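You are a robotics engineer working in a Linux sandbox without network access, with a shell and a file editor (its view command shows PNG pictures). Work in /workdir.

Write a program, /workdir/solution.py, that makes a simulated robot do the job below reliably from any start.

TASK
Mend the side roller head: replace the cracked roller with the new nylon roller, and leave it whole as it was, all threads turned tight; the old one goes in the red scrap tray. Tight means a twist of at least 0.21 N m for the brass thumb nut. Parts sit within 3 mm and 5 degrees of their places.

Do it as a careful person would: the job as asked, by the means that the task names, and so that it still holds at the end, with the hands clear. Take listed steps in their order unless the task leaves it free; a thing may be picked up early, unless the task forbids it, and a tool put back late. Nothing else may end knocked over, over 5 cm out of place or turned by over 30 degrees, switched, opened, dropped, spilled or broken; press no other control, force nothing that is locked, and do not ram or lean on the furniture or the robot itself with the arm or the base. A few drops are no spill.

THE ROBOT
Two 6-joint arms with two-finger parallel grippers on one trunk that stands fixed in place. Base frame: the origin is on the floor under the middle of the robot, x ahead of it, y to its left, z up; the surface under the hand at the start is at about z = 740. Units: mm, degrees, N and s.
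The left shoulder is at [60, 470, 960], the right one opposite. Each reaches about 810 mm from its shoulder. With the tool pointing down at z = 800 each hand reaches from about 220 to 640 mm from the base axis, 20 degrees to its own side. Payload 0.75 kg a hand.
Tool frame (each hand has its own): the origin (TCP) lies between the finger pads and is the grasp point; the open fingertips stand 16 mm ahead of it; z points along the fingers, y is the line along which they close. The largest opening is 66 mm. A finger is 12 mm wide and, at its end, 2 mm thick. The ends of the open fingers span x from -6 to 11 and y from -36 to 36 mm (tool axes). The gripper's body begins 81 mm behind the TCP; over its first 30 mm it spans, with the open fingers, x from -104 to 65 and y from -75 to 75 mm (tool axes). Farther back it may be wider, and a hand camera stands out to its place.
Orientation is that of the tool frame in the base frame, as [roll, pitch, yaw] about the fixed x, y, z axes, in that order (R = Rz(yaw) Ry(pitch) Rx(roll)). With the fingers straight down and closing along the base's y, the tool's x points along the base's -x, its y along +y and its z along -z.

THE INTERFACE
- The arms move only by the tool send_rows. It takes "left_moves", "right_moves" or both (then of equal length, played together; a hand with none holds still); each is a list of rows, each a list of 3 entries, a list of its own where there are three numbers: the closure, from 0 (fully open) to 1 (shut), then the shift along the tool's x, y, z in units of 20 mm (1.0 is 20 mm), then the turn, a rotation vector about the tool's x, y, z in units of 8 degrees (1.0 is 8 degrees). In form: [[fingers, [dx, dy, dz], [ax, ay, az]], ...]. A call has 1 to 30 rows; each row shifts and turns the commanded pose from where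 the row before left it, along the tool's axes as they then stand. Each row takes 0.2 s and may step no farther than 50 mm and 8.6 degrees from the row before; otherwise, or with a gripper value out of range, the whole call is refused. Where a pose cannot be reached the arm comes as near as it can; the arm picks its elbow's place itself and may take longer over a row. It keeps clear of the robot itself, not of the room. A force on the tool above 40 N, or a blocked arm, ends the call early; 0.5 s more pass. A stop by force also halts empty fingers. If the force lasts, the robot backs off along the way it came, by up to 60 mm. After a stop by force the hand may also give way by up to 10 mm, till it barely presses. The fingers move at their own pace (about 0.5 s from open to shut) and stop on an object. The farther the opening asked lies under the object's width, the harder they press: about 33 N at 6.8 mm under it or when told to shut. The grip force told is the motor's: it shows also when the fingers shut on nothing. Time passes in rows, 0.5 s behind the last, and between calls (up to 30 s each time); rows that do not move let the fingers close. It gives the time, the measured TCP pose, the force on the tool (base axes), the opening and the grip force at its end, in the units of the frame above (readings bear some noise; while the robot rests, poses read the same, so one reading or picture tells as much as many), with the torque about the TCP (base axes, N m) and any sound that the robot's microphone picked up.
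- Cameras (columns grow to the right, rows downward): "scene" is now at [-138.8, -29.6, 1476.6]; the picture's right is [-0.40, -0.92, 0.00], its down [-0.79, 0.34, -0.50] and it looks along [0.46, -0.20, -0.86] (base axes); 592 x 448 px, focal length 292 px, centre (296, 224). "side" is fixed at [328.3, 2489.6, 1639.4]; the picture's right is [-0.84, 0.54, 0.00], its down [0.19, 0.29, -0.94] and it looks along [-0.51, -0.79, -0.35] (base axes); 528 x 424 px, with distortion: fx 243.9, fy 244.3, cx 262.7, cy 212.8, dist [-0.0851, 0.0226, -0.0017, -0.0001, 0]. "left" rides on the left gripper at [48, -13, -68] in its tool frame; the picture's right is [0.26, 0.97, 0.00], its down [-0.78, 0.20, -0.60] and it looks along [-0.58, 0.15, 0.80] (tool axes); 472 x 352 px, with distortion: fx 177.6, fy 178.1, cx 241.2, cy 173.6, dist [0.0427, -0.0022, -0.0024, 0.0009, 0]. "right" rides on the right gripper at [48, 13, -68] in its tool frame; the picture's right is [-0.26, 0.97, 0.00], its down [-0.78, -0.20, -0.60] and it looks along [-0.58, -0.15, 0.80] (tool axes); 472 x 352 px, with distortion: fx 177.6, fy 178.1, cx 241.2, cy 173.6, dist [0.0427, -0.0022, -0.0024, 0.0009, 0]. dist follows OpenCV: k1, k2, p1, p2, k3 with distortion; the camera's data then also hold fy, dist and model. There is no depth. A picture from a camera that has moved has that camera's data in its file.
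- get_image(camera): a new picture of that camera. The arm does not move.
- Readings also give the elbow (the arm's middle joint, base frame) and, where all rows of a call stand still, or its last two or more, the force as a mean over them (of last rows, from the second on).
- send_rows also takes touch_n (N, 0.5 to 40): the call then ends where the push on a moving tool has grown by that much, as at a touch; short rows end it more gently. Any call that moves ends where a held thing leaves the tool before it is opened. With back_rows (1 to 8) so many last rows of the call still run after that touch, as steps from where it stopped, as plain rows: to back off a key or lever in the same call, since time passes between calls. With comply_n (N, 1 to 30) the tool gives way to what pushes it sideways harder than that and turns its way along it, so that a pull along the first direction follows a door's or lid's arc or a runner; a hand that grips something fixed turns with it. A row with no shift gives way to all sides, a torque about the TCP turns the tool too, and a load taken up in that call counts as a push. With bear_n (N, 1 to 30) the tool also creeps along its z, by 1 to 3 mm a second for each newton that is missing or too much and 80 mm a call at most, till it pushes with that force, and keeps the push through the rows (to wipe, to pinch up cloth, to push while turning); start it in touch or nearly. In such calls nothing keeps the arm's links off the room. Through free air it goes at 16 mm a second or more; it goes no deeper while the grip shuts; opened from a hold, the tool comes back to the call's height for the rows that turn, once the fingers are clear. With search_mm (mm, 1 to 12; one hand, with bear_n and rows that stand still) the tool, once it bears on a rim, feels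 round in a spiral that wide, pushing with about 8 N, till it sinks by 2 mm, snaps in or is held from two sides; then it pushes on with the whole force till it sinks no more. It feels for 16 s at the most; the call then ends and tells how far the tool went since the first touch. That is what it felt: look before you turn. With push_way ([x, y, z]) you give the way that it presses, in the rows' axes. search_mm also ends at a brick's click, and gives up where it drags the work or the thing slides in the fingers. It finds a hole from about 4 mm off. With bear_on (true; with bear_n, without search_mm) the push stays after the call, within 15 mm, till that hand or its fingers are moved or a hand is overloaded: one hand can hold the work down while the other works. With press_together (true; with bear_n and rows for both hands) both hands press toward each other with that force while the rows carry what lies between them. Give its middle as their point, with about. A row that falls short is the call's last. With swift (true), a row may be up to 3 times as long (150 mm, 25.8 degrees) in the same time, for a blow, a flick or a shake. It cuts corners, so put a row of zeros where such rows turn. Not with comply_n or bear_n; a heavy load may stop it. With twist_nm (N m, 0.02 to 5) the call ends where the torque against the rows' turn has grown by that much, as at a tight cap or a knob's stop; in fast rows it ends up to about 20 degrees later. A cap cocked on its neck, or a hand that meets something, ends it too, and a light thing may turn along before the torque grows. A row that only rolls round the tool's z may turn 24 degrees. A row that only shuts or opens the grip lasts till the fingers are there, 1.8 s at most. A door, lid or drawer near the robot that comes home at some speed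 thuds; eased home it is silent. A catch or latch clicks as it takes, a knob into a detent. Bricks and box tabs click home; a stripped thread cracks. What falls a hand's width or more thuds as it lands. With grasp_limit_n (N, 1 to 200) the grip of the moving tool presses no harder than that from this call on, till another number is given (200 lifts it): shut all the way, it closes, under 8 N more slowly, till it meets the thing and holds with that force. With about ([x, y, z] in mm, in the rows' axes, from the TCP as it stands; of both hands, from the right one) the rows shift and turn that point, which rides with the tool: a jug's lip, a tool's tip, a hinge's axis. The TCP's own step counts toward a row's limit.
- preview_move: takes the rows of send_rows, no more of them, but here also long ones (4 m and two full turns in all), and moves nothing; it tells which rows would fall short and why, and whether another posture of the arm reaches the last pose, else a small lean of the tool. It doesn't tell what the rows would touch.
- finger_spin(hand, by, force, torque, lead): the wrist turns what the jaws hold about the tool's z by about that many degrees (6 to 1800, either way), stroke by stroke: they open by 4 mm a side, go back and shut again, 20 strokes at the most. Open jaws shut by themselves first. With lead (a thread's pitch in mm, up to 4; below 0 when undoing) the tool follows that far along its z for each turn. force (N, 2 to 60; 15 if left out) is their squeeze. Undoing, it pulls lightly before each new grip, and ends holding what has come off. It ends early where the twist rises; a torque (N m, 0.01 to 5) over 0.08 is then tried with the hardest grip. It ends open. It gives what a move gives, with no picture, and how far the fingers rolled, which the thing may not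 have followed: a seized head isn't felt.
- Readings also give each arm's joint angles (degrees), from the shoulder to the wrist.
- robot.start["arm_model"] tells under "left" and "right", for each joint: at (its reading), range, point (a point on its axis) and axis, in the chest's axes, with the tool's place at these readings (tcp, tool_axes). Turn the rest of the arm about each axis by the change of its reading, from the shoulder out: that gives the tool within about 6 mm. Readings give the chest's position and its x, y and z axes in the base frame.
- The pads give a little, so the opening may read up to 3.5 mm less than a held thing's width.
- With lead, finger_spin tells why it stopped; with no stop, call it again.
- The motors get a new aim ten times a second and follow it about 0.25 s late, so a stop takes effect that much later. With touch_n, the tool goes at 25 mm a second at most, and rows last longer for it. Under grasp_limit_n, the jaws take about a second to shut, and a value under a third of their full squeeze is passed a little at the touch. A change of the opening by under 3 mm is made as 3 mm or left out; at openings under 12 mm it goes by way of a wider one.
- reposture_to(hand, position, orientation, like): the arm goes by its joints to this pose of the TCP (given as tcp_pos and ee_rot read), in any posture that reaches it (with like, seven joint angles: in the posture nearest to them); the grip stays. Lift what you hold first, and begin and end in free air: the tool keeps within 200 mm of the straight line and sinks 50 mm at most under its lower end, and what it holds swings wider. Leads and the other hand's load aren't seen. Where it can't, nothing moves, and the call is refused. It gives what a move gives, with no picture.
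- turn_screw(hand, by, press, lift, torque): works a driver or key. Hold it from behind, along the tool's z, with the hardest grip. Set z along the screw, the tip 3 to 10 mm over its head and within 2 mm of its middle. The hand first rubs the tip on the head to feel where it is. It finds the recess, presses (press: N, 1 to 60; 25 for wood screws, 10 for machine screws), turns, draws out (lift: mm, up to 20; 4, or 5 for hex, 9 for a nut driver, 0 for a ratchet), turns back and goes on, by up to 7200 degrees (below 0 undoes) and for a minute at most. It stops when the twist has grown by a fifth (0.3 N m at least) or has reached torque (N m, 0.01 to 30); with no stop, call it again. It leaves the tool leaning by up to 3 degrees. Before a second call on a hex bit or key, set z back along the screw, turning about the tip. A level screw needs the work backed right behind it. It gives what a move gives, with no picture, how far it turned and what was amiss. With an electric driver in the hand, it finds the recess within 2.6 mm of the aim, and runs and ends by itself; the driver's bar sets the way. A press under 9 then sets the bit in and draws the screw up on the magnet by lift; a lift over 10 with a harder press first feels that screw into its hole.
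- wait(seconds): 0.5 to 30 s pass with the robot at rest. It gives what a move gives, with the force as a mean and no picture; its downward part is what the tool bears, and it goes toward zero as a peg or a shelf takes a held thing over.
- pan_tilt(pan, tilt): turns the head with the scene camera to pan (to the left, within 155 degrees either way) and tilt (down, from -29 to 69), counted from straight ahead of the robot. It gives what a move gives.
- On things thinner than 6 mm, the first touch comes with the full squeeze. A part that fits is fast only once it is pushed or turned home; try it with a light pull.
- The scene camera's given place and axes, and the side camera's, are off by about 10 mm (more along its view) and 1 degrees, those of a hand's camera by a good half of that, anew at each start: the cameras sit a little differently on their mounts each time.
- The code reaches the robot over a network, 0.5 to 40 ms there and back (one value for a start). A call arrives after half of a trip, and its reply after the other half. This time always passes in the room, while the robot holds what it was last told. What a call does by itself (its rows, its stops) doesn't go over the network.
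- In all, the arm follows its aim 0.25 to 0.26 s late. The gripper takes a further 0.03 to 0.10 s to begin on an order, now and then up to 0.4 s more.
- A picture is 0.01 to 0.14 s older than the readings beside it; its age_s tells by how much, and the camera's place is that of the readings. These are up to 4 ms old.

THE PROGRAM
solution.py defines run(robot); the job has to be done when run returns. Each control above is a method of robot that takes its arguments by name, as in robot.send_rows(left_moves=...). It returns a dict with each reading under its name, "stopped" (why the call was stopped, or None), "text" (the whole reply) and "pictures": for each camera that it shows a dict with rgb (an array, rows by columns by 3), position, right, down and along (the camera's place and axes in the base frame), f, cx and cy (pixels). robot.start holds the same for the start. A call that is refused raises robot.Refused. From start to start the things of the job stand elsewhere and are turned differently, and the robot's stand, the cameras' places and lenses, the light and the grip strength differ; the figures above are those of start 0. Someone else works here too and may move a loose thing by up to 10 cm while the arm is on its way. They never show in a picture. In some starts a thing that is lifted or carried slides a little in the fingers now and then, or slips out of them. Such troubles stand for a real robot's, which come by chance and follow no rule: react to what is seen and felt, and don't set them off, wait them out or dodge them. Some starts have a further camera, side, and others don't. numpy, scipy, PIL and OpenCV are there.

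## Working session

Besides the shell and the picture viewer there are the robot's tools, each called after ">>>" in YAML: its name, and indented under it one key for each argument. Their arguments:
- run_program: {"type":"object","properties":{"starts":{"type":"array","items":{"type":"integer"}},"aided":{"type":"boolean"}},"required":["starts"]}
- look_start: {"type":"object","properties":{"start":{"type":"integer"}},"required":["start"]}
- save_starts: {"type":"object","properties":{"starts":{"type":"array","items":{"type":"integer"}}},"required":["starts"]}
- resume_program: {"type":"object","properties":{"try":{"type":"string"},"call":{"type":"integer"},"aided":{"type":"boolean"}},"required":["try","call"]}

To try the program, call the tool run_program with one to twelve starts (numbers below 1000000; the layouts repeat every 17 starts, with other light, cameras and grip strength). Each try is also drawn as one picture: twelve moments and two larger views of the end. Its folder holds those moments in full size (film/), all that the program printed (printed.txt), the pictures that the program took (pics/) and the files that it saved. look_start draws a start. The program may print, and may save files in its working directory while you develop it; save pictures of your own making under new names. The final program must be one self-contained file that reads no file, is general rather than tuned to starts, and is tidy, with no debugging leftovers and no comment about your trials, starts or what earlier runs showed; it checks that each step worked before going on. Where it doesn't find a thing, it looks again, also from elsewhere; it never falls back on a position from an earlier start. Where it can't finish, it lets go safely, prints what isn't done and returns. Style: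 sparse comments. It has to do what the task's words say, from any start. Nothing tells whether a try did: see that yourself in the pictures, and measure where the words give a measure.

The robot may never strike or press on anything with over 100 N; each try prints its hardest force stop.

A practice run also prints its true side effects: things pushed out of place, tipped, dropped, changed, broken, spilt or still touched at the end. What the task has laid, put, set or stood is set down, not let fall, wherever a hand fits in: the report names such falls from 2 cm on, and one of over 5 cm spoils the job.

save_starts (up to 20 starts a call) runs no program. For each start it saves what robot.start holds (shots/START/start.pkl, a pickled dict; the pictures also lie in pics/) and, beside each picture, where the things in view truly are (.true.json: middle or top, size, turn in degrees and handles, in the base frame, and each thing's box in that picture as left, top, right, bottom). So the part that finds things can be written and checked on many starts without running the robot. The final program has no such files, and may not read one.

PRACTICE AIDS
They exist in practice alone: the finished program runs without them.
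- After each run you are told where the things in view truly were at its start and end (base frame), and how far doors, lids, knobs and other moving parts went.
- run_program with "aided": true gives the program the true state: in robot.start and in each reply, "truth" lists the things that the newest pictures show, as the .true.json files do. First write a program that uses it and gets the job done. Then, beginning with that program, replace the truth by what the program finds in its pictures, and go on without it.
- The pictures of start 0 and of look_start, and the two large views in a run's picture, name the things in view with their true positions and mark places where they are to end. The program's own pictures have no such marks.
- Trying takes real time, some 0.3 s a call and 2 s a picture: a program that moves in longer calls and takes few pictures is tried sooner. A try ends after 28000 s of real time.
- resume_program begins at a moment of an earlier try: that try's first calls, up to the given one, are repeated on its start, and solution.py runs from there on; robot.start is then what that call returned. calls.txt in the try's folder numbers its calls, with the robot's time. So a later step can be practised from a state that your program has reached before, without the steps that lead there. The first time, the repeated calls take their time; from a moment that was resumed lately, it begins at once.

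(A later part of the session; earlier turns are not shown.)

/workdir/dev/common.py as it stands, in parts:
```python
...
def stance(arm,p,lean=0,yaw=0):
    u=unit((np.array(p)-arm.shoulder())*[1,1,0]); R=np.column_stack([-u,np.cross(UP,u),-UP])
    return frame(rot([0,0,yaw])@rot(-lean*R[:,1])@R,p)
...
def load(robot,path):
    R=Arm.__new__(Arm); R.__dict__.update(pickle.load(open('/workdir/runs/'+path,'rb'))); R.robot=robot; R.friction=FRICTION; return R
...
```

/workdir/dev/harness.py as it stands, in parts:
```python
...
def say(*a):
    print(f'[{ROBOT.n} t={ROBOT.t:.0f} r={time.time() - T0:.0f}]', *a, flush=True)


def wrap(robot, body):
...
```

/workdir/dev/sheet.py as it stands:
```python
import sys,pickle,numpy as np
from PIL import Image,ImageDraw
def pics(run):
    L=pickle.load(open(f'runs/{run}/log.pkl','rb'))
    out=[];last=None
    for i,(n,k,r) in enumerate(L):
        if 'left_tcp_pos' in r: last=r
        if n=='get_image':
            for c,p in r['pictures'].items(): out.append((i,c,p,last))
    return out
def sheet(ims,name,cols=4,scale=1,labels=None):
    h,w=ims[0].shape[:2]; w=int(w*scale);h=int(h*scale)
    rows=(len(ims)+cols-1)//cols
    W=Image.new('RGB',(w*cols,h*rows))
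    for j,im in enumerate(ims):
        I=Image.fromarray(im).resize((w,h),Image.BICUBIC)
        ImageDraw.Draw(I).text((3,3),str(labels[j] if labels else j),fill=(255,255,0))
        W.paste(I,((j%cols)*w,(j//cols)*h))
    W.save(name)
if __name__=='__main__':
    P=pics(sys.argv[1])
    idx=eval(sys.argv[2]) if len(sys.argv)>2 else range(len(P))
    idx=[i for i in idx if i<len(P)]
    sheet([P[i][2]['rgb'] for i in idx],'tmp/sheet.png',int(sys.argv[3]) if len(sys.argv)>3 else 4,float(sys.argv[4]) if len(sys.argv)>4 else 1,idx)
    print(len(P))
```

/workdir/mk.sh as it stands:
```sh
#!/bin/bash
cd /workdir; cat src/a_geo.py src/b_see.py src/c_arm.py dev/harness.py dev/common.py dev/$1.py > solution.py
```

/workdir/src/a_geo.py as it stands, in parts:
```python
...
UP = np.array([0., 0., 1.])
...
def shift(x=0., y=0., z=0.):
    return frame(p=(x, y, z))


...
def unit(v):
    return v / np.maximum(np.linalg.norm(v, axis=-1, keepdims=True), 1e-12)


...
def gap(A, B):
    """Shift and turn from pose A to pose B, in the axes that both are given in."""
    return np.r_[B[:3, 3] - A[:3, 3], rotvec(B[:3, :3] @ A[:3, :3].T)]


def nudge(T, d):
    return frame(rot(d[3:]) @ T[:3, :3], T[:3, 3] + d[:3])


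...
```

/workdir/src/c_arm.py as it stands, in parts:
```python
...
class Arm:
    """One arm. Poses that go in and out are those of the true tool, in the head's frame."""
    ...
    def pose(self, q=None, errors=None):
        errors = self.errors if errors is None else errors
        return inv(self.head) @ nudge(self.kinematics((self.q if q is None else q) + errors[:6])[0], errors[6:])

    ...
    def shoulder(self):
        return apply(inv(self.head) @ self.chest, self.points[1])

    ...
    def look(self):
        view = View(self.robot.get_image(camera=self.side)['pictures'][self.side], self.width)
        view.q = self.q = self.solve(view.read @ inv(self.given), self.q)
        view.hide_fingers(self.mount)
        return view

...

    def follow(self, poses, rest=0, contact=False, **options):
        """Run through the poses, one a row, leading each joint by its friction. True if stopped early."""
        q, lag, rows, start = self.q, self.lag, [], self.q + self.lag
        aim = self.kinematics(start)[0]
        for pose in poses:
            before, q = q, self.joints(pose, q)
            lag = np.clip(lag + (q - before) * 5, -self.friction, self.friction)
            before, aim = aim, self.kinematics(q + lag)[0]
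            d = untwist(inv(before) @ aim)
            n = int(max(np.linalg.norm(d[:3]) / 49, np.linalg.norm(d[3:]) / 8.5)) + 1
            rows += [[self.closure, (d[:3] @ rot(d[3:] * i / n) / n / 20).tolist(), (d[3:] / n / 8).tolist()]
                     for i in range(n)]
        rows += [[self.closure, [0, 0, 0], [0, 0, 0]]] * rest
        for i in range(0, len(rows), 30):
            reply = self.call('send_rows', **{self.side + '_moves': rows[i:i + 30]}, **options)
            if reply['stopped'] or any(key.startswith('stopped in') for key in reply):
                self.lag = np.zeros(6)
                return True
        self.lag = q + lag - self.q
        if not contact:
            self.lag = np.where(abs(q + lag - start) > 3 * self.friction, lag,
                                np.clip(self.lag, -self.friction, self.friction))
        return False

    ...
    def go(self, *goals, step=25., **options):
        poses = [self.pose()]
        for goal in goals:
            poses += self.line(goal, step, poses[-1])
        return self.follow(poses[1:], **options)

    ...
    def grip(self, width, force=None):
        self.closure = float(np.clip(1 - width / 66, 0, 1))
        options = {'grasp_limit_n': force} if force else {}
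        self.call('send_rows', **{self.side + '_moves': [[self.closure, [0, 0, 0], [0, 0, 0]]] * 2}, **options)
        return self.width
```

```bash
cd /workdir; cat > tmp/s2.py <<'EOF'
import pickle,json,numpy as np
np.set_printoptions(precision=0,suppress=True,linewidth=200)
for n in range(17):
    s=pickle.load(open(f'shots/{n}/start.pkl','rb'))
    import glob
    T={}
    for f in glob.glob(f'shots/{n}/pics/*.true.json'):
        t=json.load(open(f)); t=t if isinstance(t,list) else t['things']
        for a in t: T[(a['name'],tuple(a.get('centre',a.get('top',[0]))))]=a
    new=[k[1] for k in T if k[0]=='nylon roller' and k[1][2]<770]
    cr=[k[1] for k in T if k[0]=='cracked roller']
    lf=[(k[1],T[k]['yaw']) for k in T if k[0]=='roller leaflet']
    print(n,np.array(s['left_tcp_pos']),np.array(s['left_ee_rot']),np.array(s['right_tcp_pos']),np.array(s['right_ee_rot']),'new',new,'head',cr,lf)
s=pickle.load(open(f'shots/0/start.pkl','rb')); print(s['arm_model']['right'])
EOF
python tmp/s2.py; cat dev/e1.py | head -40
```

```text
0 [ 279.   74. 1078.] [179.  -0. 180.] [ 410. -229. 1013.] [-180.   -1. -180.] new [(344.0, 52.0, 760.0)] head [(450.0, -20.0, 784.0)] [((774.0, -105.0, 873.0), -80.0)]
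1 [ 279.   75. 1056.] [179.  -1. 180.] [ 309. -172. 1114.] [-179.   -1. -180.] new [(576.0, 161.0, 760.0)] head [(450.0, -70.0, 784.0)] []
2 [ 289.    5. 1068.] [180.  -0. 180.] [ 395. -326. 1070.] [-180.   -1. -180.] new [(403.0, 45.0, 760.0)] head [(500.0, -120.0, 784.0)] []
3 [ 348.   53. 1011.] [179.  -1. 180.] [ 337. -247. 1064.] [-179.   -1. -180.] new [(286.0, 33.0, 760.0)] head [(450.0, -70.0, 784.0)] []
4 [ 279.   76. 1066.] [179.  -0. 180.] [ 323. -142. 1040.] [-179.   -1. -180.] new [(471.0, 291.0, 760.0)] head [(450.0, -20.0, 784.0)] []
5 [ 286.  -27. 1011.] [179.  -0. 180.] [ 358. -360. 1077.] [-180.   -1. -180.] new [(338.0, 68.0, 760.0)] head [(450.0, -170.0, 784.0)] []
6 [ 346.   67. 1011.] [179.  -1. 180.] [ 352. -226. 1080.] [-179.   -1. -180.] new [(617.0, 103.0, 760.0)] head [(450.0, -70.0, 784.0)] []
7 [ 286.   38. 1078.] [179.  -0. 180.] [ 292. -199. 1132.] [-179.   -0. -180.] new [(378.0, 53.0, 760.0)] head [(500.0, -70.0, 784.0)] []
8 [ 332.  120. 1012.] [179.  -0. 180.] [ 370. -192. 1013.] [-180.   -1. -180.] new [(304.0, -39.0, 760.0)] head [(450.0, -20.0, 784.0)] []
9 [ 268.  107. 1085.] [179.  -0. 180.] [ 315. -158. 1059.] [-180.   -1. -180.] new [(483.0, 229.0, 760.0)] head [(450.0, -20.0, 784.0)] [((663.0, 23.0, 873.0), -86.0)]
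10 [ 343.   80. 1012.] [179.  -1. 180.] [ 313. -164. 1092.] [-179.   -0. -180.] new [(303.0, 232.0, 760.0)] head [(450.0, -70.0, 784.0)] []
11 [ 346.   65. 1012.] [179.  -1. 180.] [ 345. -235. 1066.] [-179.   -1. -180.] new [(350.0, 74.0, 760.0)] head [(450.0, -20.0, 784.0)] []
12 [ 349.   49. 1012.] [179.  -0. 180.] [ 342. -240. 1093.] [-180.   -1. -180.] new [(338.0, 94.0, 760.0)] head [(450.0, -70.0, 784.0)] [((710.0, -37.0, 873.0), -71.0)]
13 [ 286.   34. 1072.] [179.  -0. 180.] [ 364. -204. 1052.] [-179.   -1. -180.] new [(400.0, 114.0, 760.0)] head [(450.0, -70.0, 784.0)] []
14 [ 348.   55. 1011.] [179.  -1. 180.] [ 431. -274. 1013.] [-180.   -1. -180.] new [(333.0, 153.0, 760.0)] head [(450.0, -70.0, 784.0)] [((724.0, -206.0, 873.0), -105.0)]
15 [ 285.   49. 1050.] [179.  -0. 180.] [ 352. -225. 1036.] [-180.   -1. -180.] new [(466.0, 149.0, 760.0)] head [(450.0, -70.0, 784.0)] []
16 [ 347.   64. 1012.] [179.  -0. 180.] [ 335. -250. 1089.] [-180.   -0. -180.] new [(541.0, 160.0, 760.0)] head [(500.0, -70.0, 784.0)] [((719.0, 5.0, 873.0), -92.0)]
{'at': [34.49, 13.74, 0.0, 81.01, -0.03, 86.17, 34.24], 'range': [[-175.0, 175.0], [-104.0, 70.0], [0.0, 0.0], [2.0, 178.0], [-175.0, 175.0], [-105.0, 126.0], [-175.0, 175.0]], 'point': [[60.0, -470.0, -48.1], [60.0, -470.0, 0.0], [60.0, -470.0, 0.0], [166.4, -396.9, 277.3], [330.7, -284.0, 260.7], [412.8, -227.6, 252.4], [411.5, -228.6, 147.7]], 'axis': [[0.0, 0.0, 1.0], [-0.5663, 0.8242, 0.0], [0.0, 0.0, 0.0], [-0.5663, 0.8242, 0.0], [0.8213, 0.5644, -0.0829], [-0.5664, 0.8242, -0.0005], [-0.0131, -0.0096, -0.9999]], 'slides': [False, False, False, False, False, False, False], 'tcp': [410.3, -229.5, 52.7], 'tool_axes': [[-0.9999, -0.0037, 0.0123], [-0.0038, 0.9999, -0.0095], [-0.0123, -0.0096, -0.9999]]}


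def head_bodies(nuts=(0,2),bar=True):
    b=[(BASE,shift())]+[(NYLON,shift(0,y,24)) for y in POSTS]+[(STEEL,shift(0,y,64)) for y in POSTS]
    if bar: b.append((BAR,shift(z=93)))
    return b+[(NUT,shift(0,POSTS[i],105)) for i in nuts]
def stance(arm,p,lean=0,yaw=0):
    u=unit((np.array(p)-arm.shoulder())*[1,1,0]); R=np.column_stack([-u,np.cross(UP,u),-UP])
    return frame(rot([0,0,yaw])@rot(-lean*R[:,1])@R,p)
def see(arm,bodies,slide=10,tag=''):
    v=arm.look(); T,A=arm.expect(v); f=Fit(v,T,A@arm.cov@A.T,bodies,slide=slide)
    say('see',tag,'q',round(f.quality,2),f.count,'x',f.x,'sur',round(f.surprise,1)); dump(v,f'v{ROBOT.n:03d}',f.uv,f.agrees)
    if f.quality>.5: arm.learn(f,A)
    return v,f
def verbose(arm):
    go=arm.go
    def g(*a,**k):
        r=go(*a,**k); say('  go',a[-1][:3,3],'err',gap(a[-1],arm.pose()),'F',arm.reply[arm.side+'_ft_force'],'STOP' if r else ''); return r
    arm.go=g
def body(robot):
    R,L=Arm(robot,'right'),Arm(robot,'left'); verbose(R)
    L.go(stance(L,[250,330,260]))
    R.go(frame(stance(R,[400,-470,0],15)[:3,:3],[360,-150,260]))
    R.grip(18); v1=R.look(); R.grip(66); v0=R.look()
    R.mount,q=find_mount([v0,v1],R.given); say('mount',untwist(inv(R.given)@R.mount),q)
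    c=[t['centre'] for t in robot.truth if t['name']=='cracked roller'][0] if isinstance(robot.truth,list) else [t['centre'] for t in robot.truth['things'] if t['name']=='cracked roller'][0]
    R.head=shift(c[0],c[1],740)
    see(R,head_bodies(),30); see(R,head_bodies(),10)
    for lean,yaw,z in((0,0,170),(0,60,150),(0,-60,150),(0,0,150)):
        G=stance(R,[0,-85,z],lean,yaw); R.go(G); see(R,head_bodies())
    R.grip(42); G=stance(R,[0,-85,135]); R.go(G); R.settle(G); see(R,head_bodies())
    G=stance(R,[0,-85,105+7+16]); R.go(G,step=4); R.settle(G); see(R,head_bodies())
    pickle.dump({k:v for k,v in R.__dict__.items() if k not in('robot','go')},open('R.pkl','wb')); say('checkpoint')
    R.grip(0,15); say('grip',R.width,R.reply['right_gripper_force'],gap(G,R.pose())); see(R,head_bodies())
    for i in range(2):
        r=R.call('finger_spin',hand='right',by=-360,lead=-1.0)
        say({k:v for k,v in r.items() if k not in robot.start and k!='truth'},R.width,gap(G,R.pose())); say(r['text'][-400:] if 0 else r['stopped']); see(R,head_bodies((2,)))
        say([t for t in (robot.truth if isinstance(robot.truth,list) else robot.truth['things']) if 'brass' in t['name']])
        if R.width<33: break
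def run(robot): wrap(robot,body)
```

```bash
cd /workdir; python - <<'EOF'
import re
s=open('src/c_arm.py').read()
s=s.replace('''    def follow(self, poses, rest=0, contact=False, **options):
        """Run through the poses, one a row, leading each joint by its friction. True if stopped early."""
''','''    def follow(self, poses, rest=0, contact=False, lead=5, **options):
        """Run through the poses, one a row, leading each joint by its friction. True if stopped early."""
''')
s=s.replace("lag = np.clip(lag + (q - before) * 5, -self.friction, self.friction)","lag = np.clip(lag + (q - before) * lead, -self.friction, self.friction)")
s=s.replace("        self.lag = q + lag - self.q\n        if not contact:","        self.lag = q + lag - self.q\n        if not lead:\n            self.lag = lag\n        elif not contact:")
open('src/c_arm.py','w').write(s)
EOF
cat > dev/e7.py <<'EOF'
def glide(A,goal,gain,step,lead):
    out=[]
    for i in range(14):
        here=A.pose(); d=gap(here,goal); out.append(-d)
        if d[2]>-1: break
        d[:2]*=gain; d[3:]*=gain; d[2]=max(d[2],-step)
        A.follow([nudge(here,d)],lead=lead)
    u=unit((goal[:3,3]-A.shoulder())*[1,1,0]); o=np.array(out)
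    say('glide',A.side,gain,step,lead,len(o)); print('  rad',o[:,:3]@u); print('  tan',o[:,:3]@np.cross(UP,u)); print('  z  ',o[:,2]); print('  ang',np.linalg.norm(o[:,3:],axis=1))
def body(robot):
    R,L=Arm(robot,'right'),Arm(robot,'left')
    L.go(stance(L,[300,300,260],10,10)); L.grip(18); v1=L.look(); L.grip(66); v0=L.look()
    R.go(stance(R,[320,-240,260],10)); R.grip(18); v1=R.look(); R.grip(66); v0=R.look()
    R.go(stance(R,[370,-140,260],15)); R.look()
    R.go(stance(R,[300,-60,260],15)); R.look()
    R.go(stance(R,[400,-300,260],10,-20)); R.look()
    for p,lean in(([450,-155,200],0),([450,-50,200],12)):
        for gain,step,lead in((.5,5,0),(.8,5,0),(.6,5,.5),(.6,3,0)):
            G=stance(R,p,lean); R.go(shift(z=30)@G); glide(R,G,gain,step,lead)
    R.go(stance(R,[250,-330,260],0))
    L.go(stance(L,[330,170,260],15)); L.look()
    L.go(stance(L,[450,230,260],15)); L.look()
    L.go(stance(L,[250,150,260],10,-20)); L.look()
    for gain,step,lead in((.5,5,0),(.8,5,0),(.6,5,.5),(.6,3,0)):
        G=stance(L,[480,40,200],18); L.go(shift(z=30)@G); glide(L,G,gain,step,lead)
def run(robot): wrap(robot,body)
EOF
./mk.sh e7
```

```text
(no output)
```

>>> run_program:
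  starts: [2,5,6,9]
  aided: true

```text
start 2: the program ran to its end; ended at 114 s after 134 calls; force stops 0; side effects: none; picture: runs/015_start2/film.png
truly, at the start (base frame, mm): nylon roller middle [500.0, -35.0, 784.0], turned -90.0 degrees; steel roller middle [500.0, -35.0, 818.0], turned -90.0 degrees; nylon roller middle [403.0, 45.0, 760.0], turned -115.0 degrees; steel roller middle [500.0, -120.0, 818.0], turned -90.0 degrees; nylon roller middle [500.0, -205.0, 784.0], turned -90.0 degrees; steel roller middle [500.0, -205.0, 818.0], turned -90.0 degrees; tie bar middle [500.0, -120.0, 839.0], turned -90.0 degrees; brass thumb nut middle [500.0, -35.0, 853.0], turned -90.0 degrees; cracked roller middle [500.0, -120.0, 784.0], turned -90.0 degrees; former scrap top [515.0, -395.0, 744.0], turned -90.0 degrees; red scrap tray middle [515.0, -395.0, 755.0], turned -90.0 degrees
truly, at the end (base frame, mm): nylon roller middle [500.0, -35.0, 784.0], turned -90.0 degrees; steel roller middle [500.0, -35.0, 818.0], turned -90.0 degrees; nylon roller middle [403.0, 45.0, 760.0], turned -115.0 degrees; steel roller middle [500.0, -120.0, 818.0], turned -90.0 degrees; nylon roller middle [500.0, -205.0, 784.0], turned -90.0 degrees; steel roller middle [500.0, -205.0, 818.0], turned -90.0 degrees; tie bar middle [500.0, -120.0, 839.0], turned -90.0 degrees; brass thumb nut middle [500.0, -35.0, 853.0], turned -90.0 degrees; brass thumb nut middle [500.0, -205.0, 853.0], turned -90.0 degrees; cracked roller middle [500.0, -120.0, 784.0], turned -90.0 degrees; former scrap top [515.0, -395.0, 744.0], turned -90.0 degrees; roller leaflet middle [722.0, -66.0, 873.0], turned -94.0 degrees; hose spigot middle [483.0, 286.0, 765.0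], turned -90.0 degrees; red scrap tray middle [515.0, -395.0, 755.0], turned -90.0 degrees

start 5: the program ran to its end; ended at 111 s after 133 calls; force stops 0; side effects: none; picture: runs/015_start5/film.png
truly, at the start (base frame, mm): nylon roller middle [450.0, -85.0, 784.0], turned -90.0 degrees; steel roller middle [450.0, -85.0, 818.0], turned -90.0 degrees; nylon roller middle [338.0, 68.0, 760.0], turned -166.0 degrees; steel roller middle [450.0, -170.0, 818.0], turned -90.0 degrees; nylon roller middle [450.0, -255.0, 784.0], turned -90.0 degrees; steel roller middle [450.0, -255.0, 818.0], turned -90.0 degrees; tie bar middle [450.0, -170.0, 839.0], turned -90.0 degrees; brass thumb nut middle [450.0, -85.0, 853.0], turned -90.0 degrees; brass thumb nut middle [450.0, -255.0, 853.0], turned -90.0 degrees; cracked roller middle [450.0, -170.0, 784.0], turned -90.0 degrees; former scrap top [465.0, -445.0, 744.0], turned -90.0 degrees; red scrap tray middle [465.0, -445.0, 755.0], turned -90.0 degrees; hose spigot middle [433.0, 236.0, 765.0], turned -90.0 degrees; drain plug middle [443.0, 308.0, 765.0], turned -90.0 degrees
truly, at the end (base frame, mm): nylon roller middle [450.0, -85.0, 784.0], turned -90.0 degrees; steel roller middle [450.0, -85.0, 818.0], turned -90.0 degrees; nylon roller middle [338.0, 68.0, 760.0], turned -166.0 degrees; steel roller middle [450.0, -170.0, 818.0], turned -90.0 degrees; nylon roller middle [450.0, -255.0, 784.0], turned -90.0 degrees; steel roller middle [450.0, -255.0, 818.0], turned -90.0 degrees; tie bar middle [450.0, -170.0, 839.0], turned -90.0 degrees; brass thumb nut middle [450.0, -85.0, 853.0], turned -90.0 degrees; brass thumb nut middle [450.0, -255.0, 853.0], turned -90.0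 degrees; cracked roller middle [450.0, -170.0, 784.0], turned -90.0 degrees; former scrap top [465.0, -445.0, 744.0], turned -90.0 degrees; hose spigot middle [433.0, 236.0, 765.0], turned -90.0 degrees; black thumb nut middle [510.0, 236.0, 756.0], turned 90.0 degrees; vent cap middle [573.0, 236.0, 757.0], turned 90.0 degrees; float ball middle [573.0, 308.0, 769.0], turned 90.0 degrees; red scrap tray middle [465.0, -445.0, 755.0], turned -90.0 degrees

start 6: the program ran to its end; ended at 108 s after 130 calls; force stops 0; side effects: none; picture: runs/015_start6/film.png
truly, at the start (base frame, mm): nylon roller middle [450.0, 15.0, 784.0], turned -90.0 degrees; steel roller middle [450.0, 15.0, 818.0], turned -90.0 degrees; nylon roller middle [617.0, 103.0, 760.0], turned 130.0 degrees; steel roller middle [450.0, -70.0, 818.0], turned -90.0 degrees; nylon roller middle [450.0, -155.0, 784.0], turned -90.0 degrees; steel roller middle [450.0, -155.0, 818.0], turned -90.0 degrees; tie bar middle [450.0, -70.0, 839.0], turned -90.0 degrees; brass thumb nut middle [450.0, 15.0, 853.0], turned -90.0 degrees; brass thumb nut middle [450.0, -155.0, 853.0], turned -90.0 degrees; cracked roller middle [450.0, -70.0, 784.0], turned -90.0 degrees; former scrap top [465.0, -345.0, 744.0], turned -90.0 degrees; red scrap tray middle [465.0, -345.0, 755.0], turned -90.0 degrees; hose spigot middle [433.0, 336.0, 765.0], turned -90.0 degrees; drain plug middle [443.0, 408.0, 765.0], turned -90.0 degrees; vent cap middle [573.0, 336.0, 757.0], turned 90.0 degrees
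truly, at the end (base frame, mm): nylon roller middle [450.0, 15.0, 784.0], turned -90.0 degrees; steel roller middle [450.0, 15.0, 818.0], turned -90.0 degrees; nylon roller middle [617.0, 103.0, 760.0], turned 130.0 degrees; steel roller middle [450.0, -70.0, 818.0], turned -90.0 degrees; nylon roller middle [450.0, -155.0, 784.0], turned -90.0 degrees; steel roller middle [450.0, -155.0, 818.0], turned -90.0 degrees; tie bar middle [450.0, -70.0, 839.0], turned -90.0 degrees; brass thumb nut middle [450.0, 15.0, 853.0], turned -90.0 degrees; brass thumb nut middle [450.0, -155.0, 853.0], turned -90.0 degrees; cracked roller middle [450.0, -70.0, 784.0], turned -90.0 degrees; former scrap top [465.0, -345.0, 744.0], turned -90.0 degrees; red scrap tray middle [465.0, -345.0, 755.0], turned -90.0 degrees; roller leaflet middle [795.0, -15.0, 873.0], turned -94.0 degrees; vent cap middle [573.0, 336.0, 757.0], turned 90.0 degrees

start 9: the program ran to its end; ended at 112 s after 133 calls; force stops 0; side effects: none; picture: runs/015_start9/film.png
truly, at the start (base frame, mm): nylon roller middle [450.0, 65.0, 784.0], turned -90.0 degrees; steel roller middle [450.0, 65.0, 818.0], turned -90.0 degrees; nylon roller middle [483.0, 229.0, 760.0], turned -70.0 degrees; steel roller middle [450.0, -20.0, 818.0], turned -90.0 degrees; nylon roller middle [450.0, -105.0, 784.0], turned -90.0 degrees; steel roller middle [450.0, -105.0, 818.0], turned -90.0 degrees; tie bar middle [450.0, -20.0, 839.0], turned -90.0 degrees; brass thumb nut middle [450.0, 65.0, 853.0], turned -90.0 degrees; brass thumb nut middle [450.0, -105.0, 853.0], turned -90.0 degrees; cracked roller middle [450.0, -20.0, 784.0], turned -90.0 degrees; former scrap top [465.0,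 -295.0, 744.0], turned -90.0 degrees; red scrap tray middle [465.0, -295.0, 755.0], turned -90.0 degrees; roller leaflet middle [663.0, 23.0, 873.0], turned -86.0 degrees
truly, at the end (base frame, mm): nylon roller middle [450.0, 65.0, 784.0], turned -90.0 degrees; steel roller middle [450.0, 65.0, 818.0], turned -90.0 degrees; nylon roller middle [483.0, 229.0, 760.0], turned -70.0 degrees; steel roller middle [450.0, -20.0, 818.0], turned -90.0 degrees; nylon roller middle [450.0, -105.0, 784.0], turned -90.0 degrees; steel roller middle [450.0, -105.0, 818.0], turned -90.0 degrees; tie bar middle [450.0, -20.0, 839.0], turned -90.0 degrees; brass thumb nut middle [450.0, 65.0, 853.0], turned -90.0 degrees; brass thumb nut middle [450.0, -105.0, 853.0], turned -90.0 degrees; cracked roller middle [450.0, -20.0, 784.0], turned -90.0 degrees; former scrap top [465.0, -295.0, 744.0], turned -90.0 degrees; roller leaflet middle [663.0, 23.0, 873.0], turned -86.0 degrees; red scrap tray middle [465.0, -295.0, 755.0], turned -90.0 degrees; hose spigot middle [433.0, 386.0, 765.0], turned -90.0 degrees; black thumb nut middle [510.0, 386.0, 756.0], turned 90.0 degrees
```

```bash
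cd /workdir; for s in 2 5; do grep -v ang runs/015_start$s/out.txt; done; python dev/sheet.py 015_start6 "range(10)" 4
```

```text
[25 t=24 r=15] glide right 0.5 5 0 9
  rad [-1.68 -0.39  3.08  1.33  0.31  0.38  0.35  0.73 -0.65]
  tan [ 0.46  0.31  0.47  0.21  0.39  0.47  1.39 -0.21 -1.28]
  z   [27.7 24.5 22.5 15.7  9.4  6.3  2.5  1.1 -2.1]
[35 t=32 r=18] glide right 0.8 5 0 10
  rad [-2.1   1.67  0.24  0.25 -0.08  0.51  0.11  0.24 -0.1  -0.11]
  tan [-1.01  0.96  1.09  0.95  0.06 -0.16  0.3   0.45 -1.08 -0.94]
  z   [21.6 21.7 17.4 14.3 12.8 10.8  9.3  6.7  1.2 -0.8]
[41 t=36 r=21] glide right 0.6 5 0.5 6
  rad [-1.54  0.31 -0.44  0.11  0.66 -0.05]
  tan [-0.95 -0.89 -0.54  0.3   0.5   0.42]
  z   [20.6 16.8  7.3  3.7  1.1 -0.9]
[55 t=47 r=26] glide right 0.6 3 0 14
  rad [-1.49  0.25  1.3   0.16  0.31  0.43 -0.41  0.37 -0.28 -0.78 -0.53  0.84 -0.46  0.58]
  tan [ 1.33  0.31  0.49  0.51  0.39 -0.74 -0.83 -0.81 -0.67 -0.65 -0.34  0.09  1.02  1.2 ]
  z   [22.3 23.2 22.  18.2 16.  13.5 11.6 11.6  8.4  8.3  8.4  7.8  1.8 -0.1]
[59 t=50 r=28] glide right 0.5 5 0 4
  rad [-2.69  0.63  1.26  0.54]
  tan [1.87 1.67 1.44 1.32]
  z   [18.4 10.2  6.   0.1]
[69 t=58 r=32] glide right 0.8 5 0 10
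  rad [-2.32 -1.42  1.12  1.92 -0.84  0.64  0.37  0.15 -0.43  0.  ]
  tan [-1.61 -2.   -2.09  0.28  0.17  0.19  0.34  0.28 -0.27  0.14]
  z   [25.7 28.  28.7 28.2 23.4 21.2 18.6 12.5  8.3  0.4]
[74 t=62 r=34] glide right 0.6 5 0.5 5
  rad [-1.42  0.34 -0.16  0.19  0.57]
  tan [-0.23 -0.37 -0.42 -0.5   0.12]
  z   [20.8 17.8  7.   3.7 -0.9]
[89 t=73 r=39] glide right 0.6 3 0 14
  rad [-1.48  1.04  1.28 -0.21 -0.98 -0.92  0.16  1.13 -0.35 -0.49 -0.63  0.99  0.49  0.57]
  tan [ 0.13 -0.53  0.09  0.22  0.32  0.1   0.42 -0.04  0.08  0.09  0.24 -0.04 -0.09  0.12]
  z   [22.7 23.9 21.1 18.4 17.5 17.7 17.9 16.8 13.5 13.4 11.7 11.2  7.2  5.6]
[102 t=89 r=48] glide left 0.5 5 0 6
  rad [-1.19  0.79  0.56  0.56 -0.22  0.64]
  tan [-1.07 -0.91  0.57  0.57  0.49 -0.63]
  z   [25.1 24.8 13.4  8.3  2.5 -1. ]
[113 t=98 r=52] glide left 0.8 5 0 11
  rad [-1.57  0.13  1.35  0.64 -0.99 -0.7  -0.2   0.58 -0.06  0.29  0.14]
  tan [ 1.11  0.71 -0.34 -0.2  -0.44 -0.43 -0.64 -0.98 -1.06 -0.28  0.43]
  z   [26.  27.3 24.6 24.3 19.6 19.3 16.3 13.5  7.6  4.3 -1.8]
[119 t=102 r=55] glide left 0.6 5 0.5 6
  rad [-0.85 -0.44  0.13 -0.58 -0.51  0.13]
  tan [0.13 0.98 1.27 1.41 1.34 0.71]
  z   [18.4 10.8  2.9  1.1  1.3 -2. ]
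[134 t=114 r=60] glide left 0.6 3 0 14
  rad [-1.91 -0.35  1.22  0.87  0.51  0.09 -0.5  -0.22  0.5  -0.27 -0.08 -0.07  0.28 -0.43]
  tan [ 0.47 -0.07 -1.33 -1.69 -1.2  -1.34  0.21  0.21 -0.63 -0.71  0.35  0.35  0.43  0.56]
  z   [23.1 26.6 27.3 24.2 22.7 21.6 19.  18.5 16.2 10.5  9.8  9.8  9.6  6.1]
[24 t=23 r=15] glide right 0.5 5 0 8
  rad [-3.09 -1.27  3.41  1.05  0.86  1.03  0.52 -0.3 ]
  tan [-1.75 -1.42 -1.34  0.18  0.59  0.32  0.48 -0.53]
  z   [29.1 24.7 22.  16.3 13.5  8.6  3.5 -0.8]
[34 t=31 r=20] glide right 0.8 5 0 10
  rad [-2.47  1.8   0.24  0.13 -0.34  0.17 -0.19  0.81  0.8  -0.41]
  tan [-0.19  0.48  0.45  0.8   0.53  0.37  0.41  0.37 -0.13 -0.19]
  z   [20.3 20.3 13.8  9.5  6.9  4.6  4.7  4.2  1.  -0.8]
[39 t=35 r=22] glide right 0.6 5 0.5 5
  rad [-2.89  1.14 -0.28  0.79 -0.36]
  tan [-0.24 -0.02 -0.67 -0.77 -0.61]
  z   [17.3 17.2 10.7  5.4 -0.4]
[54 t=46 r=27] glide right 0.6 3 0 14
  rad [-1.07  0.3   1.27  1.19 -0.31  0.31 -0.43  0.68 -0.75 -0.55  0.53  0.09  0.86  0.22]
  tan [-0.68 -0.11  0.13  0.2   0.25  0.39 -0.69 -0.42 -0.29 -0.2  -0.3  -0.2   1.23  2.65]
  z   [23.4 24.3 23.4 19.5 15.4 14.2 13.  13.1 10.5 10.6 10.4  9.2  7.   2.1]
[58 t=49 r=29] glide right 0.5 5 0 4
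  rad [-4.42 -0.18  2.79  2.01]
  tan [-0.97 -0.98 -0.95 -0.99]
  z   [14.6 10.5  4.9 -0.5]
[69 t=58 r=33] glide right 0.8 5 0 11
  rad [-3.89  0.31  1.3   1.37 -1.02  0.57  0.   -0.76  0.29  0.43 -1.48]
  tan [-0.07  0.7   0.66  0.73 -0.67 -0.02  0.14  0.38  0.27  0.27  0.13]
  z   [23.9 27.  27.3 27.3 22.7 19.4 12.6  7.5  6.9  1.9 -4.2]
[73 t=61 r=35] glide right 0.6 5 0.5 4
  rad [-0.06  0.57  0.64 -0.37]
  tan [ 0.21  0.12  0.19 -0.48]
  z   [19.3 15.4  4.9 -2.3]
[88 t=72 r=40] glide right 0.6 3 0 14
  rad [-0.71  1.99 -0.07  0.57  0.36  0.15 -0.57  0.21 -0.79 -0.24  0.28 -0.17  0.89 -0.51]
  tan [-0.12  0.35  0.07  0.12  0.2   0.14  0.02  0.06 -0.18 -0.77 -1.92 -0.7  -0.81 -0.34]
  z   [27.3 28.7 25.6 25.2 21.9 21.4 18.1 16.9 16.8 16.  15.4 13.5 13.6 10.9]
[101 t=87 r=49] glide left 0.5 5 0 6
  rad [ 0.1   1.43  0.56  0.77  0.51 -0.84]
  tan [-2.19 -1.26  0.71  0.5  -1.05 -0.58]
  z   [25.8 24.9 16.4 10.8  3.8 -5.6]
[113 t=96 r=54] glide left 0.8 5 0 12
  rad [ 0.76  1.34 -1.04 -0.34  0.22 -0.15 -0.78  0.14 -0.2  -0.21 -0.01  0.12]
  tan [ 1.78 -0.05 -1.78 -1.21 -0.35  0.28  0.2  -0.14 -1.06 -0.21  0.42  1.98]
  z   [28.3 28.3 23.8 19.4 18.  14.6 13.  12.9 10.9  6.6  1.7  0. ]
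[118 t=100 r=56] glide left 0.6 5 0.5 5
  rad [-0.37 -0.08  0.08  1.29 -0.32]
  tan [ 0.92  0.49 -0.78 -1.26 -2.76]
  z   [20.7 14.5  8.5  6.  -5.1]
[133 t=111 r=61] glide left 0.6 3 0 14
  rad [-0.28  0.21  0.63  0.41 -0.44  0.06  0.13 -0.72  0.55  0.21  0.35  0.42  0.85 -0.35]
  tan [-0.29  0.5   0.79  0.85  0.98  0.92  0.71  0.7   0.86  0.21  0.22  0.15  0.15 -0.36]
  z   [24.  24.7 21.8 19.5 15.7 15.7 12.6 12.7 12.8 10.9 10.5 10.5 10.4  7. ]
10
```

View /workdir/tmp/sheet.png

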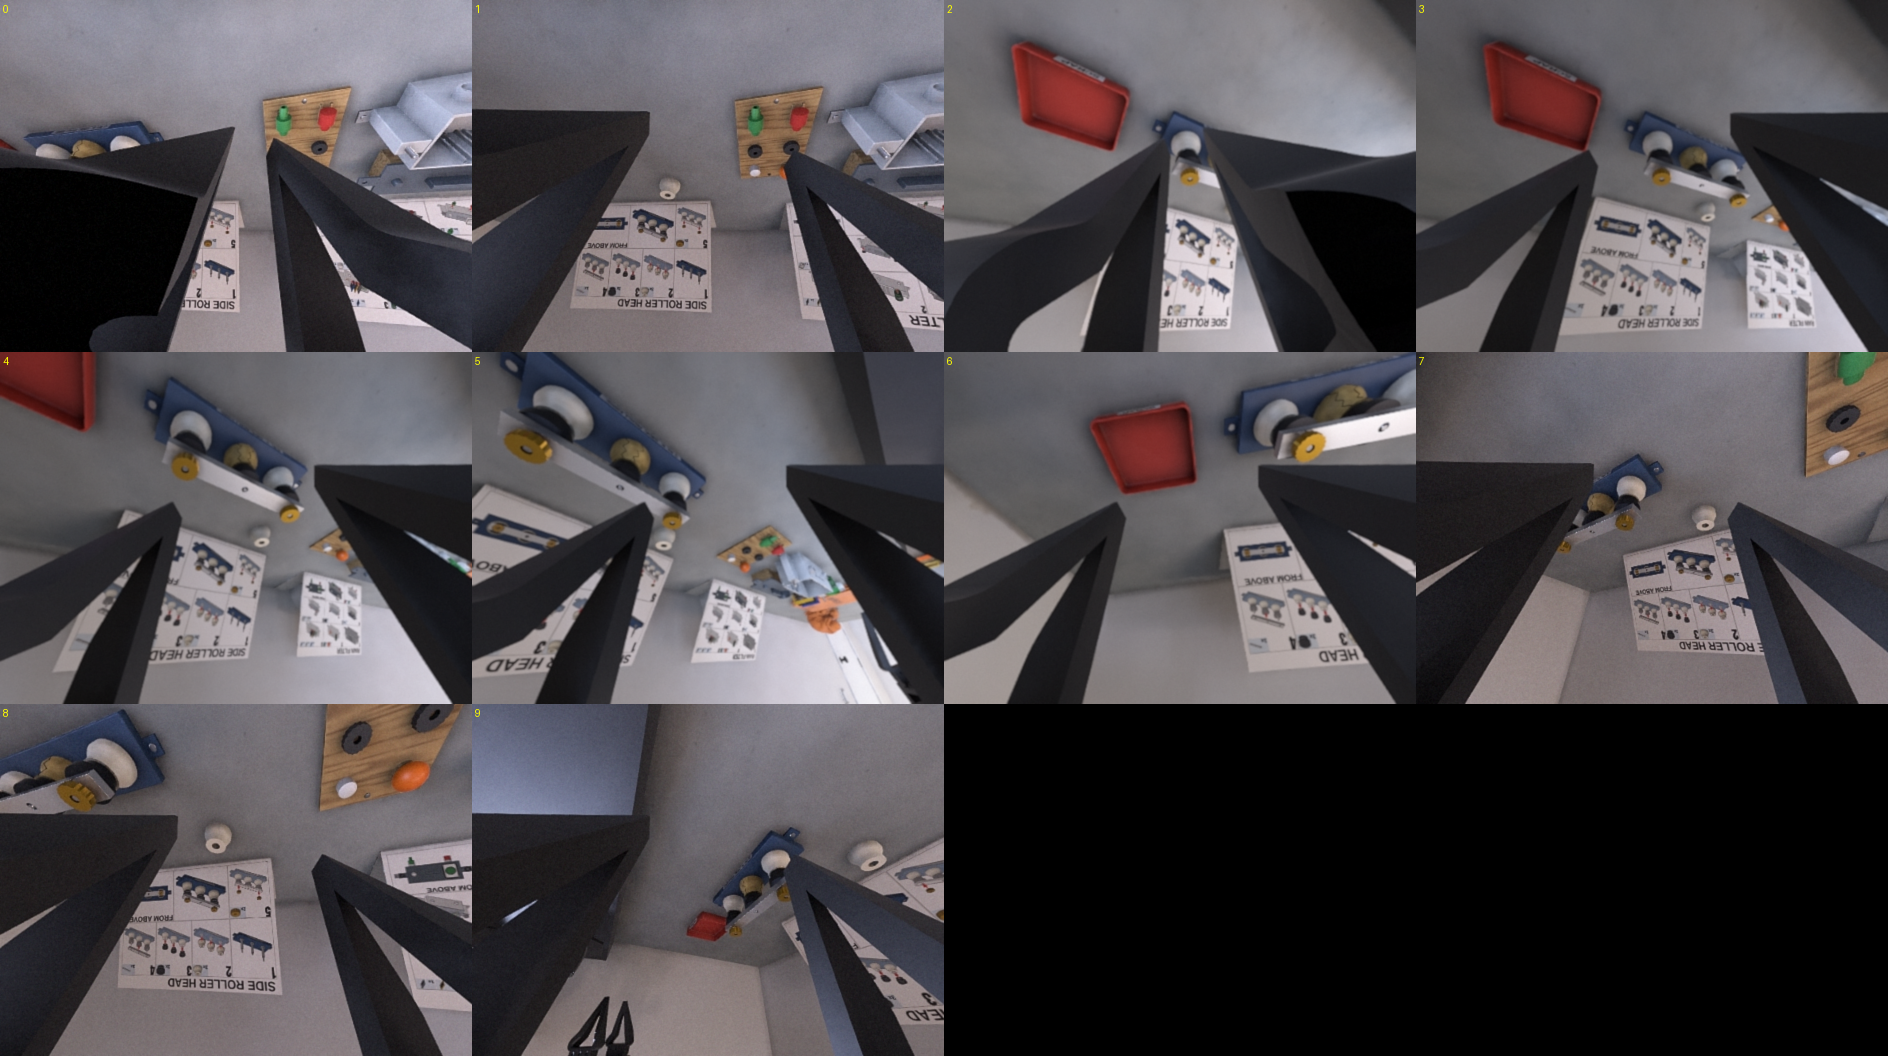

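```bash
cd /workdir; cat tmp/j2.py; python tmp/j2.py 015_start2 right | sed -n 10,75p
```

```text
import sys,pickle,types
exec(''.join(open('src/'+f).read() for f in('a_geo.py','b_see.py','c_arm.py')))
np.set_printoptions(precision=2,suppress=True,linewidth=200,sign=' ',floatmode='fixed')
L=pickle.load(open(sys.argv[1]+'/log.pkl','rb')); h=sys.argv[2]
a=Arm(types.SimpleNamespace(start=L[0][2]),h); C=a.kinematics(a.q)[0]; qc=a.q
for i,(n,k,r) in enumerate(L[1:],1):
    if n=='get_image': continue
    if n=='send_rows' and h+'_moves' in k:
        for g,d,an in k[h+'_moves']: C=C@frame(rot(np.array(an)*8),np.array(d)*20)
    q0,qc0=a.q,qc; a.note(r); qc=a.solve(C,a.q); J=a.kinematics(a.q)[1]
    F=np.array(r.get(h+'_mean force',r[h+'_ft_force'])); tau=np.degrees(J[:3].T@F)/1000+J[3:].T@r[h+'_moment']
    s=[0,1,2,3,4]
    print(i,'dqc',(qc-qc0)[s],'dq',(a.q-q0)[s],'lag',(qc-a.q)[s],'tau',-tau[1:3])Traceback (most recent call last):
  File "/workdir/tmp/j2.py", line 4, in <module>
    L=pickle.load(open(sys.argv[1]+'/log.pkl','rb')); h=sys.argv[2]
                  ~~~~^^^^^^^^^^^^^^^^^^^^^^^^^^^^^
FileNotFoundError: [Errno 2] No such file or directory: '015_start2/log.pkl'
```

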